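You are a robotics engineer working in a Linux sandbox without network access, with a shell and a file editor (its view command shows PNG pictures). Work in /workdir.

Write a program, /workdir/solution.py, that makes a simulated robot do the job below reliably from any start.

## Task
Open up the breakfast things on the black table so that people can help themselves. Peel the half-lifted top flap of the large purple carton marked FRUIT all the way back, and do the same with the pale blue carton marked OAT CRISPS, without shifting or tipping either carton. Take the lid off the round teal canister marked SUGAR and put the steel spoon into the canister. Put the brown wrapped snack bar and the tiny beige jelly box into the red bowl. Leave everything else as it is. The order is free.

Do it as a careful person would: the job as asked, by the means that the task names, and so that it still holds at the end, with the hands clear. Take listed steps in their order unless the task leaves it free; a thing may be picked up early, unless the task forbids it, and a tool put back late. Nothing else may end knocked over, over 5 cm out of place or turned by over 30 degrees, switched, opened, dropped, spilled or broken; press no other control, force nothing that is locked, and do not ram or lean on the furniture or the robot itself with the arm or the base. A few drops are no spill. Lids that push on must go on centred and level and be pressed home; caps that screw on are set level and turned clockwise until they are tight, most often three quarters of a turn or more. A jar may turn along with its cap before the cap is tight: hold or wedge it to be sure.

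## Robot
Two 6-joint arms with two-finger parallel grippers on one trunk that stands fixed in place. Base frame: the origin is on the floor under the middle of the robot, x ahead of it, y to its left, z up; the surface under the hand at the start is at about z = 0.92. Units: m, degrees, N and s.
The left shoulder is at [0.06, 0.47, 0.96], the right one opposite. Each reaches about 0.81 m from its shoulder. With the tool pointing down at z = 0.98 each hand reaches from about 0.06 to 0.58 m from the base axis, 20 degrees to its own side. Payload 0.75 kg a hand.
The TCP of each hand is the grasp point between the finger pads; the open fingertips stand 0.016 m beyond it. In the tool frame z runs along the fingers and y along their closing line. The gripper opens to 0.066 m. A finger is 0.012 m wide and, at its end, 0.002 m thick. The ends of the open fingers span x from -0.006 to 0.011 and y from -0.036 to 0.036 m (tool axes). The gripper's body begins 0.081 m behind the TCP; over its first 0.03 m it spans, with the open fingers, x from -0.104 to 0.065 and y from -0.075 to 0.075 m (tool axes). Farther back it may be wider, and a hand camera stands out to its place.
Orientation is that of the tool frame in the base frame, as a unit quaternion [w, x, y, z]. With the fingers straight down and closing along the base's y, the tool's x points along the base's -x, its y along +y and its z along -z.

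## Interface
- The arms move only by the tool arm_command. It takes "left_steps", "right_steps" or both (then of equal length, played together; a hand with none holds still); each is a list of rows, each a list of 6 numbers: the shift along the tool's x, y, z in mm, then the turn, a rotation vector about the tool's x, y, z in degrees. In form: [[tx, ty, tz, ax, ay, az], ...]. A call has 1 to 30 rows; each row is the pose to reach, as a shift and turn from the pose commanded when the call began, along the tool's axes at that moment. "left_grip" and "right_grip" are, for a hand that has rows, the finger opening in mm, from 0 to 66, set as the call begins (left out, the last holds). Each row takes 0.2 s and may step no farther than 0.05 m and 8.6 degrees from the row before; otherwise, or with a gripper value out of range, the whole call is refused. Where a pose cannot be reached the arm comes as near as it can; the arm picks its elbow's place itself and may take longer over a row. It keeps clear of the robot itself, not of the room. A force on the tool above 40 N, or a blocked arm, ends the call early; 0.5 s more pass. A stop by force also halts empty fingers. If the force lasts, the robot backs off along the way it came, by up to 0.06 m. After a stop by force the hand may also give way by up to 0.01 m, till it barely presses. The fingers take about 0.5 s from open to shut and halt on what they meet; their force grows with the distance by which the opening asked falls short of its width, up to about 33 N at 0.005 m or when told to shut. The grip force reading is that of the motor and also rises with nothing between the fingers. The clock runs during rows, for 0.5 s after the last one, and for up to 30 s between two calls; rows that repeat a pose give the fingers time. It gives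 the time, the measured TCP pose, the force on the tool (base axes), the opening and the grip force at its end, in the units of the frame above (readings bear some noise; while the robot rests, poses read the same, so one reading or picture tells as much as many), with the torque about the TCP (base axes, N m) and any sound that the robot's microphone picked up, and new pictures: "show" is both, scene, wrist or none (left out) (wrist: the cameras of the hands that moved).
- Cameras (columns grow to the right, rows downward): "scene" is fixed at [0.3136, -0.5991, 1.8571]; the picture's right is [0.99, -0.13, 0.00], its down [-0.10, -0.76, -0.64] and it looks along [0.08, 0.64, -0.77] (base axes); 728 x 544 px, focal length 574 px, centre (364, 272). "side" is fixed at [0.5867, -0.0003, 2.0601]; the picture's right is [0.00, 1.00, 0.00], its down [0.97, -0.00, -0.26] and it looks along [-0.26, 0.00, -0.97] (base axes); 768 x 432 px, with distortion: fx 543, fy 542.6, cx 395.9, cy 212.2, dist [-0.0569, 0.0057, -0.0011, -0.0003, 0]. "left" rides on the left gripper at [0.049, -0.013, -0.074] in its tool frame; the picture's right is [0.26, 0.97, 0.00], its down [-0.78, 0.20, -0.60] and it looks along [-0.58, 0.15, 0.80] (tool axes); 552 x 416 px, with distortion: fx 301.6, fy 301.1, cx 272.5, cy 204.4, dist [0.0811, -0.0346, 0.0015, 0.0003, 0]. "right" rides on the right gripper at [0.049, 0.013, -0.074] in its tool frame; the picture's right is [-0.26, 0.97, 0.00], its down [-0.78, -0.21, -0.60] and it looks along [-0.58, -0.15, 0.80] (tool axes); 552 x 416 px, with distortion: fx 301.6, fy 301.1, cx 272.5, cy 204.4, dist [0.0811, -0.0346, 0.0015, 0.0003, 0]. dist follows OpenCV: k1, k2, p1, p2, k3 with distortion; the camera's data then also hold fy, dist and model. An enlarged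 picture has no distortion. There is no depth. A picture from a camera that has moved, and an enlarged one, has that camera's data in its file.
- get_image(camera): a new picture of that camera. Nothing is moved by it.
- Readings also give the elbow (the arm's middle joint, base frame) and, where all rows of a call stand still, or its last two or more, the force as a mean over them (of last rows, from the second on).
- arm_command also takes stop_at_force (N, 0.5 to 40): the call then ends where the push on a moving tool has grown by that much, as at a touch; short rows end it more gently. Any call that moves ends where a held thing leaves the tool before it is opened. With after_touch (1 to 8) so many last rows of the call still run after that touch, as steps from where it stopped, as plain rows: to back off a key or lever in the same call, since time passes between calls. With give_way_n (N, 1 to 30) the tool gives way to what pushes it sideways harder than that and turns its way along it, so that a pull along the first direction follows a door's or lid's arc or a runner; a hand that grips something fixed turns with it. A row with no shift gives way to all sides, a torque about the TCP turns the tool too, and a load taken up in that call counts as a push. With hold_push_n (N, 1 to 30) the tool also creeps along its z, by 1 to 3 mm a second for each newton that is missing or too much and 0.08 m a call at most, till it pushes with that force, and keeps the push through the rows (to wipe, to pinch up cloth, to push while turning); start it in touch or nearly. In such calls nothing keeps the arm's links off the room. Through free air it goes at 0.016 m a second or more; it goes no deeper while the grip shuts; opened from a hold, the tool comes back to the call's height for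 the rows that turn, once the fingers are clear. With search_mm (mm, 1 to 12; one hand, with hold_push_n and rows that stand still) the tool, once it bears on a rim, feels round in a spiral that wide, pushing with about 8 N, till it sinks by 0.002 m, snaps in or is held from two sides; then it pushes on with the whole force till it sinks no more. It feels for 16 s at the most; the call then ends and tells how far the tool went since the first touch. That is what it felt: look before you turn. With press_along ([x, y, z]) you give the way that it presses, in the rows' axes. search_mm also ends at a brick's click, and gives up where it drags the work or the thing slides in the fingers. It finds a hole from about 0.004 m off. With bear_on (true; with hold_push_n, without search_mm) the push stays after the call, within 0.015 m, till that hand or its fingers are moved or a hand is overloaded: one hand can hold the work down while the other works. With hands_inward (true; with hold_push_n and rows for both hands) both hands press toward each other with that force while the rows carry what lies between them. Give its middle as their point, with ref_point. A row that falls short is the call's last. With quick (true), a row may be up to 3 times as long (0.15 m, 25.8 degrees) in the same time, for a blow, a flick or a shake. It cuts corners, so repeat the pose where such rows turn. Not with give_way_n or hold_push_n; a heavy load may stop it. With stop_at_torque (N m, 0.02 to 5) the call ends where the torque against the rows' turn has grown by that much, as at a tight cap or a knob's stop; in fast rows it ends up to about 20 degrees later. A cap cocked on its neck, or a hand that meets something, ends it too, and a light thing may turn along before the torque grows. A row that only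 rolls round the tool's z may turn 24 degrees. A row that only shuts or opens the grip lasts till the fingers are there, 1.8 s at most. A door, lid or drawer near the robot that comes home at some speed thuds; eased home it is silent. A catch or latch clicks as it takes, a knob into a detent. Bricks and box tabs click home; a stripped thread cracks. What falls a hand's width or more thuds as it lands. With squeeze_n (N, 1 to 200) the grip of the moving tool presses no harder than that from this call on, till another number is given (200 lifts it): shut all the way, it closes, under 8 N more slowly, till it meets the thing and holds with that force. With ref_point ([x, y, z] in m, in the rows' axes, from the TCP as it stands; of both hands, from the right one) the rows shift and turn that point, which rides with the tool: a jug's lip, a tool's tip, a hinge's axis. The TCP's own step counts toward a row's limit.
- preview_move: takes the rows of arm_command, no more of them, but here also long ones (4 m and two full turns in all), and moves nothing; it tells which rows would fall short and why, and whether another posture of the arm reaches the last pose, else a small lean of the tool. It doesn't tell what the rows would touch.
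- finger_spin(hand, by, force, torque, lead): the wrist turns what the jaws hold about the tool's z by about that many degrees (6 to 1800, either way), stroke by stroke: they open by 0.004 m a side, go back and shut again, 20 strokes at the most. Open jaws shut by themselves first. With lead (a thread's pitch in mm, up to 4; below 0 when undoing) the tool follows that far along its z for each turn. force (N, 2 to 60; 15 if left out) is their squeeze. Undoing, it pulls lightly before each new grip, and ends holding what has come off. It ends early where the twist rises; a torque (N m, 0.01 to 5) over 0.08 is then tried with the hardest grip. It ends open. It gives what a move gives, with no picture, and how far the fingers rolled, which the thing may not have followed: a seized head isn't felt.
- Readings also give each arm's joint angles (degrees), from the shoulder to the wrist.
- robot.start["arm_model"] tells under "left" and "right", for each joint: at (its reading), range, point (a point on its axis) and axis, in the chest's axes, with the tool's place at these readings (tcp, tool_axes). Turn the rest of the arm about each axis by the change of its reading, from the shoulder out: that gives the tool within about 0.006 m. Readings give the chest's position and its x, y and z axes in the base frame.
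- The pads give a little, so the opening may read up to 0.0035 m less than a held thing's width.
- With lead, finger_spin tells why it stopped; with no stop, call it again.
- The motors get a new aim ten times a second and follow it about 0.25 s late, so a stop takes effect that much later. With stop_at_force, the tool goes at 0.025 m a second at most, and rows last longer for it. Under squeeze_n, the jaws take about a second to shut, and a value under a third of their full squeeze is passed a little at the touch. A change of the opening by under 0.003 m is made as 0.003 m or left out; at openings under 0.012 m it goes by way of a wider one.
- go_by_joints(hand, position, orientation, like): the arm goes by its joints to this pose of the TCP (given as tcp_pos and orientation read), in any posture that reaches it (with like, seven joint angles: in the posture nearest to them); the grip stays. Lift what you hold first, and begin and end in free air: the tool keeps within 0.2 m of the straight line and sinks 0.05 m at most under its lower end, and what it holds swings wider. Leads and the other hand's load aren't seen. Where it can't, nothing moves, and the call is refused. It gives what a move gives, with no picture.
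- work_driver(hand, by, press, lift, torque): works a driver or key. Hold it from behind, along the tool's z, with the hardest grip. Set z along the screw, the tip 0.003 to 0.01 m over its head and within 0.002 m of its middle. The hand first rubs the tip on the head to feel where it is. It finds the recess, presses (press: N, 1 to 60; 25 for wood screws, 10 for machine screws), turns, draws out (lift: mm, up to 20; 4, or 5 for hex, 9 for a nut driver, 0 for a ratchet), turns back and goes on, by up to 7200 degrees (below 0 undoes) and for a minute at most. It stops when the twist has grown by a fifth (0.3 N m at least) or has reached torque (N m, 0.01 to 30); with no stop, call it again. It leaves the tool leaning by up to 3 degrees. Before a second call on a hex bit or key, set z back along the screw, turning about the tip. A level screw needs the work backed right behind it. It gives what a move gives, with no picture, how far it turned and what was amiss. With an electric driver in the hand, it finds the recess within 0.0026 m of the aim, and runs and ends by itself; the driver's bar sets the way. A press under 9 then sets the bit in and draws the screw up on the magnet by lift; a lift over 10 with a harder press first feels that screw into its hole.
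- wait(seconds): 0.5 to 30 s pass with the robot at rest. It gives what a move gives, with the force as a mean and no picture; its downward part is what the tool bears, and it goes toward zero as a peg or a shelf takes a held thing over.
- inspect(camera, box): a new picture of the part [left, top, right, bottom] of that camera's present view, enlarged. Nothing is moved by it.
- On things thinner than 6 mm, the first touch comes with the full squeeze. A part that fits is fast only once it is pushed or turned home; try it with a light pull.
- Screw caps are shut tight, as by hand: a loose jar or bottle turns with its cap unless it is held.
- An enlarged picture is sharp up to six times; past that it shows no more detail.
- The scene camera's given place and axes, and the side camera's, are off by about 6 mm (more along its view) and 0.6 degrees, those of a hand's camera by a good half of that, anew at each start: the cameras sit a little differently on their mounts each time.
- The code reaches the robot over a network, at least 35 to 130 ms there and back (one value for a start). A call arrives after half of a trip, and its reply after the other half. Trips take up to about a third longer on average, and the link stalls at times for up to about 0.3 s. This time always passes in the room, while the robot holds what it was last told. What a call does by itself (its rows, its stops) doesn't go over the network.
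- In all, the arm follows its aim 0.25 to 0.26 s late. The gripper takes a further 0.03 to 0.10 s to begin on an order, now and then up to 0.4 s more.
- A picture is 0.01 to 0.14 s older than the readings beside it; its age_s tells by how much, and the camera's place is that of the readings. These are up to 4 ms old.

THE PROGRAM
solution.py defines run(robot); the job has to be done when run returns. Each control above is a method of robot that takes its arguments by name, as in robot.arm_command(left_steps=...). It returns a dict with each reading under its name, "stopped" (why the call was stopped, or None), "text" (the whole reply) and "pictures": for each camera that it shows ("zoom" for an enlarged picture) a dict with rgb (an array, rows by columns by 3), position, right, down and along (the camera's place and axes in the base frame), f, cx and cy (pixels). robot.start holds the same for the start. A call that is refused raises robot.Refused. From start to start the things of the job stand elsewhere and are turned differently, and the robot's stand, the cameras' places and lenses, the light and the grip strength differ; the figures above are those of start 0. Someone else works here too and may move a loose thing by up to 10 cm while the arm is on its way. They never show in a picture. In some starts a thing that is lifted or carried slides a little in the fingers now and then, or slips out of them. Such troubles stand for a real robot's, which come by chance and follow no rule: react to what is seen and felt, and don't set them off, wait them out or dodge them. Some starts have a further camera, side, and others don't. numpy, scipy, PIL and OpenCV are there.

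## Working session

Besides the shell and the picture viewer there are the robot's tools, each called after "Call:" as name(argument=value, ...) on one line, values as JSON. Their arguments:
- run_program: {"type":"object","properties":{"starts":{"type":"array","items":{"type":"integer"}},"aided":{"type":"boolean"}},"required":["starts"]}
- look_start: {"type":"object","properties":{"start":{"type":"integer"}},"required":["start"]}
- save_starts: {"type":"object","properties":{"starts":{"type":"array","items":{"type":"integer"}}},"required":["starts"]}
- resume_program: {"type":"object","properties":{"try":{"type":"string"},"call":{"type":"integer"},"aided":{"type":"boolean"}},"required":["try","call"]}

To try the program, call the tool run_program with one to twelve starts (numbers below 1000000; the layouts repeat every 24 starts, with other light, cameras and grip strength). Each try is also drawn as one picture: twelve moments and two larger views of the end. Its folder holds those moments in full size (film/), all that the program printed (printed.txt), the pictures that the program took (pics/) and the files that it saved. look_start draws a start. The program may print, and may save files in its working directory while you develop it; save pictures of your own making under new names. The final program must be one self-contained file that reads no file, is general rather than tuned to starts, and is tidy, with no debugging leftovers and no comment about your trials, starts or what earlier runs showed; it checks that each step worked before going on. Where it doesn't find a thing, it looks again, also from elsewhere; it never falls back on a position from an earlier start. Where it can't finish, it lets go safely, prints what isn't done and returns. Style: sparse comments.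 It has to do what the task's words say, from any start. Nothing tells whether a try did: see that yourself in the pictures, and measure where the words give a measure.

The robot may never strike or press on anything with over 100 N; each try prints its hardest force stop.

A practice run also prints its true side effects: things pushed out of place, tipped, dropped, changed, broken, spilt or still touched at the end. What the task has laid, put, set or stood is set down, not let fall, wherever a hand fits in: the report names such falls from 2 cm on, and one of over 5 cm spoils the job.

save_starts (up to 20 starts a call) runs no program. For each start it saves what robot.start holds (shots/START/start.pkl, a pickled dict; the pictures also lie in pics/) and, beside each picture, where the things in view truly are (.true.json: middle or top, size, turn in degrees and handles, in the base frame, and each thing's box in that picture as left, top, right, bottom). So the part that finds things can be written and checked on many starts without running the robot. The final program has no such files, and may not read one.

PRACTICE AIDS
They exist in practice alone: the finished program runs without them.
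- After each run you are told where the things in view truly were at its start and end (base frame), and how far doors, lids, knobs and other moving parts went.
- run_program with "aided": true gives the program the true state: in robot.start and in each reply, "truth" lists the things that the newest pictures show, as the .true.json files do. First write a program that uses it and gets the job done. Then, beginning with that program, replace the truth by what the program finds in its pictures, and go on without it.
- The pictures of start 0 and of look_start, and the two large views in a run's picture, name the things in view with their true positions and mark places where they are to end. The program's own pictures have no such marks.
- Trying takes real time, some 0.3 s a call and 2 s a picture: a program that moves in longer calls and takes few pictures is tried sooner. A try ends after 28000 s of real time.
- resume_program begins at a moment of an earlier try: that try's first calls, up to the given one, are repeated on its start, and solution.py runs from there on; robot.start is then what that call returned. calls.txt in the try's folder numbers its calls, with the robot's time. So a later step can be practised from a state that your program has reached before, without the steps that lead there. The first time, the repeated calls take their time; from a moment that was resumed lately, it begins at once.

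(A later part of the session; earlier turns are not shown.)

```bash
cd /workdir; wc -l src/*; ls dev runs | head -120
```

```text
  100 src/a_head.py
  115 src/b_things.py
  174 src/c_view.py
  104 src/d_find.py
   52 src/e_kinematics.py
  294 src/f_arm.py
  226 src/g_world.py
  212 src/h_plan.py
  360 src/i_job.py
 1637 total
dev:
build.py
cams16.pkl
cams17.pkl
chain.out
chain.py
cmds.py
data.py
dry.py
e1.py
e10.py
e2.py
e3.py
e4.py
e5.py
e6.py
e7.py
e8.py
e9.py
ed.py
errmodel.py
errmodel2.py
errmodel3.py
errmodel4.py
errmodel5.py
fing.py
fing2.py
flap2.py
flapfit.py
flaplog.pkl
flaplog.py
flapopt.py
flapsim.py
ik.py
jt.py
kin.py
lagfit.py
lagfit2.py
layout.py
lib0.py
model_cams.pkl
model_params.pkl
mont.py
mounts.pkl
moves.py
obs.pkl
ov.py
play.py
pnp.py
poses.py
rec.py
rep.py
replay.py
shape.out
shape.py
shape2.py
sol.py
survey.py
t.py
t_az.py
t_cams.py
t_depth.py
t_end.py
t_fixed.py
t_flap.py
t_free.py
t_free2.py
t_gap.py
t_jelly.py
t_jit.py
t_map.py
t_margin.py
t_plan.py
t_push.py
t_shape.py
t_shape2.py
t_shape3.py
t_spoon.py
t_spoon2.py
t_spoon3.py
t_spoon4.py
t_spoon5.py
t_streak.py
t_streak2.py
t_streak3.py
t_style.py
t_survey.py
t_tip.py
t_world.py
t_z.py
tex_left.npy
tex_right.npy
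tr.py
truecam.pkl
truecam.py
truecam2.py
v1.py
v2.py
v3.py
wv.py
x_j.pkl
x_jm.pkl
x_jt.pkl
x_jtb.pkl
x_jtg.pkl
x_jtm.pkl
x_jtmr.pkl
x_jts.pkl
x_jw.pkl
x_jwt.pkl
x_ntm.pkl

runs:
003_start0
004_start0
005_start0
005_start21
005_start7
006_start2
007_start0
```

```bash
cd /workdir; cat src/a_head.py src/b_things.py src/c_view.py
```

```text
"""Open two cartons and the sugar canister, put the spoon in it, fill the red bowl."""
from copy import copy
from dataclasses import dataclass, replace
from itertools import product

import cv2
import numpy as np
from scipy import ndimage
from scipy.spatial.transform import Rotation

DEG = np.pi / 180
UP = np.array([0, 0, 1.0])
TABLE = 0.92
WORK_AREA = np.array([[0.24, -0.56], [0.78, 0.52]])


# ---------------------------------------------------------------- geometry

def rot(axis, angle):
    c, s = np.cos(angle), np.sin(angle)
    i, j = (axis + 1) % 3, (axis + 2) % 3
    m = np.eye(3)
    m[i, i], m[i, j], m[j, i], m[j, j] = c, -s, s, c
    return m


def turn(vector):
    return Rotation.from_rotvec(vector).as_matrix()


def turn_vector(matrix):
    return Rotation.from_matrix(matrix).as_rotvec()


def norm(v):
    return np.linalg.norm(v, axis=-1)


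def wrap(angle, period=2 * np.pi):
    return (angle + period / 2) % period - period / 2


def lathe(profile, n=32):
    a = np.linspace(0, 2 * np.pi, n, endpoint=False)
    return np.vstack([np.c_[r * np.cos(a), r * np.sin(a), np.full(n, z)] for r, z in profile])


def block(dx, dy, dz):
    return np.array(list(product((-dx / 2, dx / 2), (-dy / 2, dy / 2), (0, dz))))


def line_gap(points, corners):
    """Distance from each point to a line through these corners."""
    start, along = corners[:-1], np.diff(corners, axis=0)
    offset = points[:, None] - start
    share = np.clip((offset * along).sum(2) / (along ** 2).sum(1), 0, 1)
    return norm(offset - share[..., None] * along).min(1)


def in_work_area(pos, margin=0.0):
    return ((pos[..., :2] > WORK_AREA[0] - margin) & (pos[..., :2] < WORK_AREA[1] + margin)).all(-1)


def table_grid(cell, margin):
    (x0, y0), (x1, y1) = WORK_AREA + [[-margin], [margin]]
    y, x = np.meshgrid(np.arange(y0, y1, cell), np.arange(x0, x1, cell))
    return np.stack([x, y, np.full_like(x, TABLE)], -1)


def climb(score, start, steps, levels=5):
    """Pattern search for a maximum."""
    x, steps = np.array(start, float), np.diag(steps)
    best = score(x)
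    for _ in range(levels):
        for _ in range(20):
            before = best
            for step in (*steps, *-steps):
                value = score(x + step)
                if value > best:
                    x, best = x + step, value
            if best == before:
                break
        steps = steps / 2
    return x, best


def cheapest(options, extra):
    """Of (cost, item) pairs the item, or None, for which cost + extra(item) is least, and that sum."""
    best, total = None, np.inf
    for cost, item in sorted(options, key=lambda option: option[0]):
        if cost >= total:
            break
        cost += extra(item)
        if cost < total:
            best, total = item, cost
    return best, total


def squeeze_cost(gap, least, plenty=0.025):
    return np.inf if gap < least else max(0, plenty - gap) * 30


# ---------------------------------------------------------------- the things

CARTONS = ('fruit', 'oat')
SIZES = {'fruit': (0.053, 0.235, 0.191), 'oat': (0.049, 0.186, 0.198), 'bar': (0.125, 0.034, 0.021),
         'jelly': (0.054, 0.029, 0.050), 'spoon': (0.189, 0.039, 0.018)}
FLAP_AJAR, FLAP_OPEN = 40 * DEG, 170 * DEG
# Round things as radius against height; the spoon as height and half width along its length.
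PROFILES = {'canister': np.array([(0, 0), (0.053, 0), (0.053, 0.135)]),
            'lid': np.array([(0.0555, 0), (0.0555, 0.015), (0.048, 0.0205), (0.025, 0.025), (0, 0.0265)]),
            'bowl': np.array([(0, 0), (0.03, 0), (0.042, 0.005), (0.0585, 0.02), (0.0685, 0.04), (0.0755, 0.047), (0.0755, 0.05)])}
KNOB = np.array([(0.005, 0.032), (0.0105, 0.037), (0.0105, 0.041), (0.008, 0.044)])
LID_SEAT = 0.121
SPOON = np.array([(-0.094, 0.002, 0.0055), (-0.07, 0.003, 0.0055), (-0.026, 0.008, 0.004), (0.025, 0.016, 0.0025)])
SHAPES = {name: lathe(profile) for name, profile in PROFILES.items()}
SHAPES.update(
    knob=lathe(KNOB, 16), rim=lathe([(0.0517, 0.135)]),
    belly=lathe(PROFILES['bowl'][:-2]), lip=lathe(PROFILES['bowl'][-2:]),
    scoop=lathe([(1, 0.012), (0.5, 0.002)], 16) * [0.031, 0.0195, 1] + [0.0635, 0, 0],
    stem=np.array([(x, side * half, z) for x, z, half in SPOON for side in (-1, 1)]),
    bar=np.vstack([block(0.084, 0.024, 0.021), block(0.09, 0.034, 0.011) + UP * 0.005, block(0.125, 0.03, 0) + UP * 0.0105]))
COLOUR = {'bowl': 'red', 'canister': 'teal', 'fruit': 'purple', 'oat': 'pale blue', 'lid': 'teal',
          'bar': 'brown', 'jelly': 'beige', 'spoon': 'steel'}


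@dataclass
class Thing:
    """A thing with the middle of its foot at pos. A carton's flap is hinged along its +x side."""
    name: str
    pos: np.ndarray
    yaw: float = 0.0
    size: tuple = ()
    flap: float = FLAP_AJAR
    covered: bool = True
    with_spoon: bool = False
    inside: str = ''
    quality: float = 0.0
    seen: float = 0.0

    def world(self, points):
        return np.asarray(points) @ rot(2, self.yaw).T + self.pos

    def local(self, points):
        return (points - self.pos) @ rot(2, self.yaw)

    def shifted(self, change):
        x, y, yaw, flap = change
        return replace(self, pos=self.pos + [x, y, 0], yaw=self.yaw + yaw, flap=self.flap + flap)

    def near(self, other):
        return norm(self.pos - other.pos) < 0.012 and abs(wrap(self.yaw - other.yaw)) < 10 * DEG and self.size == other.size

    def flap_section(self):
        """Hinge, free edge and edge of the tuck tab, as x and z."""
        width, _, height = self.size
        angles = self.flap - np.array([0, 105 * DEG])
        parts = np.c_[-np.cos(angles), np.sin(angles)] * [[width], [0.0135]]
        return np.cumsum([(width / 2 - 0.0005, height), *parts], axis=0)

    def shells(self):
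        """Convex pieces that together give the thing's outline."""
        if self.name in CARTONS:
            halves = self.size[1] / 2 - np.array([0.001, 0.001, 0.007])
            flap = [(x, side * half, z) for (x, z), half in zip(self.flap_section(), halves) for side in (-1, 1)]
            return [block(*self.size), np.array(flap)]
        if self.name == 'jelly':
            return [block(*self.size)]
        if self.name == 'canister' and self.covered:
            return [SHAPES['canister'], SHAPES['lid'] + UP * LID_SEAT]
        pieces = {'bowl': ('belly', 'lip'), 'spoon': ('scoop', 'stem')}
        return [SHAPES[piece] for piece in pieces.get(self.name, [self.name])]

    def details(self, eye):
        """Outlines that show inside the thing's own from this point of its frame."""
        if self.name in CARTONS and eye[0] < -0.06:
            return [block(*self.size)[:4]]
        if self.name == 'canister':
            return [SHAPES['knob'] + UP * LID_SEAT if self.covered else SHAPES['rim']]
        return [SHAPES['knob']] * (self.name == 'lid')

    def outline(self):
        return self.world(np.vstack(self.shells()))

    def patches(self):
        """Convex patches of colour as (points, colour, weight); a weight of -1 cuts a hole."""
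        colour = COLOUR[self.name]
        if self.name == 'spoon':
            return [(self.world(shell), colour, weight) for shell, weight in zip(self.shells(), (1, 2))]
        if self.name in CARTONS and self.flap > 2 * FLAP_AJAR:
            body = self.world(block(*self.size))
            return [(body, colour, 1), (body[1::2], colour, -1)]
        patches = [(self.outline(), colour, 1)]
        if self.name == 'canister' and not self.covered:
            patches.append((self.world(SHAPES['rim']), colour, -1))
        if self.name == 'lid':
            patches.append((self.world(SHAPES['knob']), 'brown', 3))
        return patches

    def gap(self, points):
        """Distance from each point to the thing."""
        x, y, z = self.local(points).T
        if self.name in PROFILES:
            section = np.c_[np.hypot(x, y), z]
            gap = line_gap(section, PROFILES[self.name]) - 0.002
            if self.with_spoon:
                gap = np.minimum(gap, line_gap(section, np.array([(0, 0.17), (0.06, 0.17), (0.04, 0.135)])) - 0.02)
            if self.name == 'canister' and self.covered:
                gap = np.minimum(gap, replace(self, name='lid', pos=self.pos + UP * LID_SEAT).gap(points))
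            return np.minimum(gap, norm(section - [0, 0.036]) - 0.011) if self.name == 'lid' else gap
        beyond = np.c_[abs(x), abs(y), z] - np.multiply(self.size, [0.5, 0.5, 1])
        gap = norm(np.maximum(beyond, 0)) + np.minimum(beyond.max(1), 0)
        if self.name in CARTONS:
            gap = np.minimum(gap, np.hypot(line_gap(np.c_[x, z], self.flap_section()), np.maximum(beyond[:, 1], 0)))
        return gap


# ---------------------------------------------------------------- pictures

# Hue range in degrees, saturation range, and least brightness as a multiple of the table's.
COLOURS = {'purple': (245, 300, 0.17, 1, 0.4), 'pale blue': (165, 225, 0.1, 0.38, 1.1),
           'teal': (165, 200, 0.38, 1, 0.5), 'red': (-15, 11, 0.3, 1, 0.6), 'brown': (12, 42, 0.28, 1, 0.6),
           'beige': (12, 55, 0.1, 0.42, 1.5)}


class View:
    """A picture without distortion, with its camera and its colour classes."""

    def __init__(self, picture):
        self.origin = np.array(picture['position'], float)
        self.axes = np.array([picture['right'], picture['down'], picture['along']], float)
        self.focal = np.array([picture['f'], picture.get('fy', picture['f'])])
        self.centre = np.array([picture['cx'], picture['cy']])
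        rgb = np.asarray(picture['rgb'], np.float32)
        self.shape = rgb.shape[:2]
        self.hidden = np.zeros(self.shape, bool)
        if picture.get('dist') is not None:
            k = np.vstack([np.c_[np.diag(self.focal), self.centre], UP])
            maps = cv2.initUndistortRectifyMap(k, np.array(picture['dist'], float), None, k, self.shape[::-1], cv2.CV_32FC1)
            self.hidden = cv2.remap(np.ones(self.shape, np.float32), *maps, cv2.INTER_LINEAR) < 0.99
            rgb = cv2.remap(rgb, *maps, cv2.INTER_LINEAR, borderMode=cv2.BORDER_REPLICATE)
        self.rgb = cv2.GaussianBlur(rgb, (0, 0), 0.7)
        self.tone = np.sqrt(self.rgb)
        self.masks = {}

    def depth(self, points):
        return (points - self.origin) @ self.axes[2]

    def pixel_size(self, point):
        return max(norm(point - self.origin), 0.1) / self.focal[0]

    def project(self, points):
        q = (points - self.origin) @ self.axes.T
        return np.clip(q[..., :2] / np.maximum(q[..., 2:], 0.01) * self.focal + self.centre, -9000, 9000)

    def on_plane(self, pixel, z):
        ray = np.append((np.asarray(pixel) - self.centre) / self.focal, 1) @ self.axes
        return self.origin + ray * (z - self.origin[2]) / min(ray[2], -1e-3)

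    def sample(self, image, pixels, outside=0):
        u, v = (np.atleast_2d(pixels[..., k]).astype(np.float32) for k in (0, 1))
        return cv2.remap(np.asarray(image, np.float32), u, v, cv2.INTER_LINEAR, borderValue=(outside,) * 3)

    def hull(self, points):
        return cv2.convexHull(np.int32(self.project(points) * 16))[:, 0]

    def region(self, points, grow=0.0):
        """Mask of the convex hull of the points, grown by a length in metres."""
        mask = np.zeros(self.shape, np.uint8)
        if self.depth(points).max() > 0.02:
            hull = self.hull(points)
            cv2.fillConvexPoly(mask, hull, 1, shift=4)
            if grow:
                cv2.polylines(mask, [hull], True, 1, int(2 * grow / self.pixel_size(points.mean(0))) + 1, shift=4)
        return mask > 0

    def silhouette(self, thing, grow=0.0):
        return np.any([self.region(thing.world(shell), grow) for shell in thing.shells()], axis=0)

    def total(self, image, points):
        hull = self.hull(points)
        low = np.clip(hull.min(0) // 16, 0, self.shape[::-1])
        high = np.clip(hull.max(0) // 16 + 2, 0, self.shape[::-1])
        if (high <= low).any() or self.depth(points[0]) < 0.02:
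            return 0.0
        mask = np.zeros((high - low)[::-1], np.uint8)
        cv2.fillConvexPoly(mask, np.int32(hull - low * 16), 1, shift=4)
        return float((image[low[1]:high[1], low[0]:high[0]] * mask).sum())

    def hide_balls(self, centres, radii):
        mask = self.hidden.astype(np.uint8)
        for pixel, depth, radius in zip(self.project(centres), self.depth(centres), radii):
            if depth > 0.05:
                cv2.circle(mask, tuple(np.int32(pixel)), int(radius * self.focal[0] / depth), 1, -1)
        self.hidden = mask > 0

    def classify(self):
        """Balance the colours on the table top and sort the pixels into classes."""
        self.table = self.region(block(0.74, 1.1, 0) + [0.62, -0.1, TABLE])
        pixels = self.rgb[self.table & ~self.hidden]
        pixels = pixels[(np.ptp(pixels, axis=1) < 0.25 * pixels.max(1)) & (pixels.max(1) < 125)]
        grey = np.median(pixels, 0) if len(pixels) > 3000 else np.array([68, 65, 61.0])
        glare = np.clip((self.rgb.max(2, keepdims=True) - 225) / 25, 0, 1)
        gain = grey.mean() / grey * (1 - glare) + glare
        self.balanced = np.float32(self.rgb * gain / np.clip(grey.mean(), 55, 75))
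        hue, sat, val = cv2.split(cv2.cvtColor(self.balanced, cv2.COLOR_RGB2HSV))
        for name, (h0, h1, s0, s1, v0) in COLOURS.items():
            self.masks[name] = ((hue - h0) % 360 < h1 - h0) & (sat > s0) & (sat <= s1) & (val > v0)
        self.masks['beige'] |= (sat < 0.2) & (val > 2.4) & ~self.masks['pale blue']
        self.masks['bare'] = (sat * np.minimum(val, 1) < 0.13) & (val < 2.1)

    def contrast(self):
        """How far each pixel departs from its surroundings, where 1 is a clear departure."""
        if 'contrast' not in self.masks:
            shrink = min(1, (self.origin[2] - TABLE) * 1.1 / self.focal[0] / 0.0025)
            small = cv2.resize(np.uint8(np.clip(self.balanced * 60, 0, 255)), None, fx=shrink, fy=shrink, interpolation=cv2.INTER_AREA)
            around = cv2.resize(cv2.medianBlur(small, 23), self.shape[::-1]) / np.float32(60)
            change = np.log((self.balanced + 0.3) / (around + 0.3))
            light = change.mean(2)
            self.masks['contrast'] = np.maximum(light / 0.2, -light / 0.35) + norm(change - light[..., None]) / 0.12
        return self.masks['contrast']

    def evidence(self, colour):
        """Per pixel: +1 for a thing of this colour, -1 against it."""
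        if colour == 'steel':
            return np.minimum(self.contrast(), 1) * 2 - 1
        weight = np.where(self.masks['bare'], -1, -0.3).astype(np.float32)
        if colour in ('purple', 'pale blue'):
            weight[self.masks['beige'] | self.masks['brown']] = 0.3
        if colour == 'pale blue':
            weight[self.masks['purple'] | self.masks['teal']] = -0.6
        if colour == 'beige':
            weight[self.masks['red']] = -1
        weight[self.masks[colour]] = 1
        if colour == 'pale blue':
            weight[~self.table & self.masks[colour]] = 0.2
        return weight

    def edges(self, pixels, normals, reach):
        """The offset along each normal to the clearest edge nearby, and whether there is one."""
        steps = np.arange(-reach - 0.75, reach + 0.8, 0.25)
        lines = pixels[:, None] + normals[:, None] * steps[:, None]
        tangents = normals[:, None, ::-1] * [1, -1]
        profile = sum(self.sample(self.tone, lines + k * tangents) for k in (-2, 0, 2)) / 3
        slope, steps = norm(profile[:, 6:] - profile[:, :-6]), steps[3:-3]
        k = (np.minimum(slope, 1 + slope / 4) * np.exp(-0.5 * (steps / reach) ** 2)).argmax(1)
        return steps[k], (slope.max(1) > 0.3) & (abs(steps[k]) < reach)

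    def ridge(self, ends, hidden):
        """How clearly a thin bar between two points stands out from a ground that is alike on both its sides."""
        line = self.project(np.linspace(*ends, 24))
        along = line[-1] - line[0]
        across = along[::-1] * [0.009, -0.009] / max(norm(along), 1) / self.pixel_size(ends.mean(0))
        strips = np.array([line - across, line, line + across])
        seen = self.sample(hidden, strips, 1).max(0) < 0.5
        if seen.sum() < 7 or seen.mean() * norm(along) < 20:
            return 0.0
        left, middle, right = self.sample(self.tone, strips[:, seen])
        return np.median(np.minimum(norm(middle - left), norm(middle - right)) - norm(left - right))

    def contour(self, thing, hidden):
        """Points on the thing's visible outlines, as a mix of its corners, and their normals in the picture."""
        shells = [thing.world(shell) for shell in thing.shells()]
        pieces = shells + [thing.world(detail) for detail in thing.details(thing.local(self.origin))]
        corners = np.vstack(pieces)
        mixes, normals, first = [np.zeros((0, len(corners)))], [np.zeros((0, 2))], 0
        for number, piece in enumerate(pieces):
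            first += len(piece)
            if self.depth(piece).min() < 0.02:
                continue
            order = cv2.convexHull(np.float32(self.project(piece)), returnPoints=False)[:, 0] + first - len(piece)
            after = np.roll(order, -1)
            sides = self.project(corners[after]) - self.project(corners[order])
            length = np.r_[0, np.cumsum(norm(sides))]
            at = np.arange(2, length[-1], max(5, length[-1] / 200))
            k = np.searchsorted(length, at) - 1
            share = (at - length[k]) / norm(sides)[k]
            mix = np.zeros((len(at), len(corners)))
            mix[range(len(at)), order[k]], mix[range(len(at)), after[k]] = 1 - share, share
            normal = sides[k, ::-1] * [1, -1] / norm(sides)[k, None]
            covered = hidden
            if number < len(shells):
                covered = np.any([hidden] + [self.region(other) for other in shells if other is not piece], axis=0)
            if len(at):
                pixels = self.project(mix @ corners)
                free = self.sample(covered, pixels + 3 * normal, 1)[0] + self.sample(hidden, pixels - 3 * normal, 1)[0] < 0.1
                mixes.append(mix[free])
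                normals.append(normal[free])
        return np.vstack(mixes), np.vstack(normals)
```

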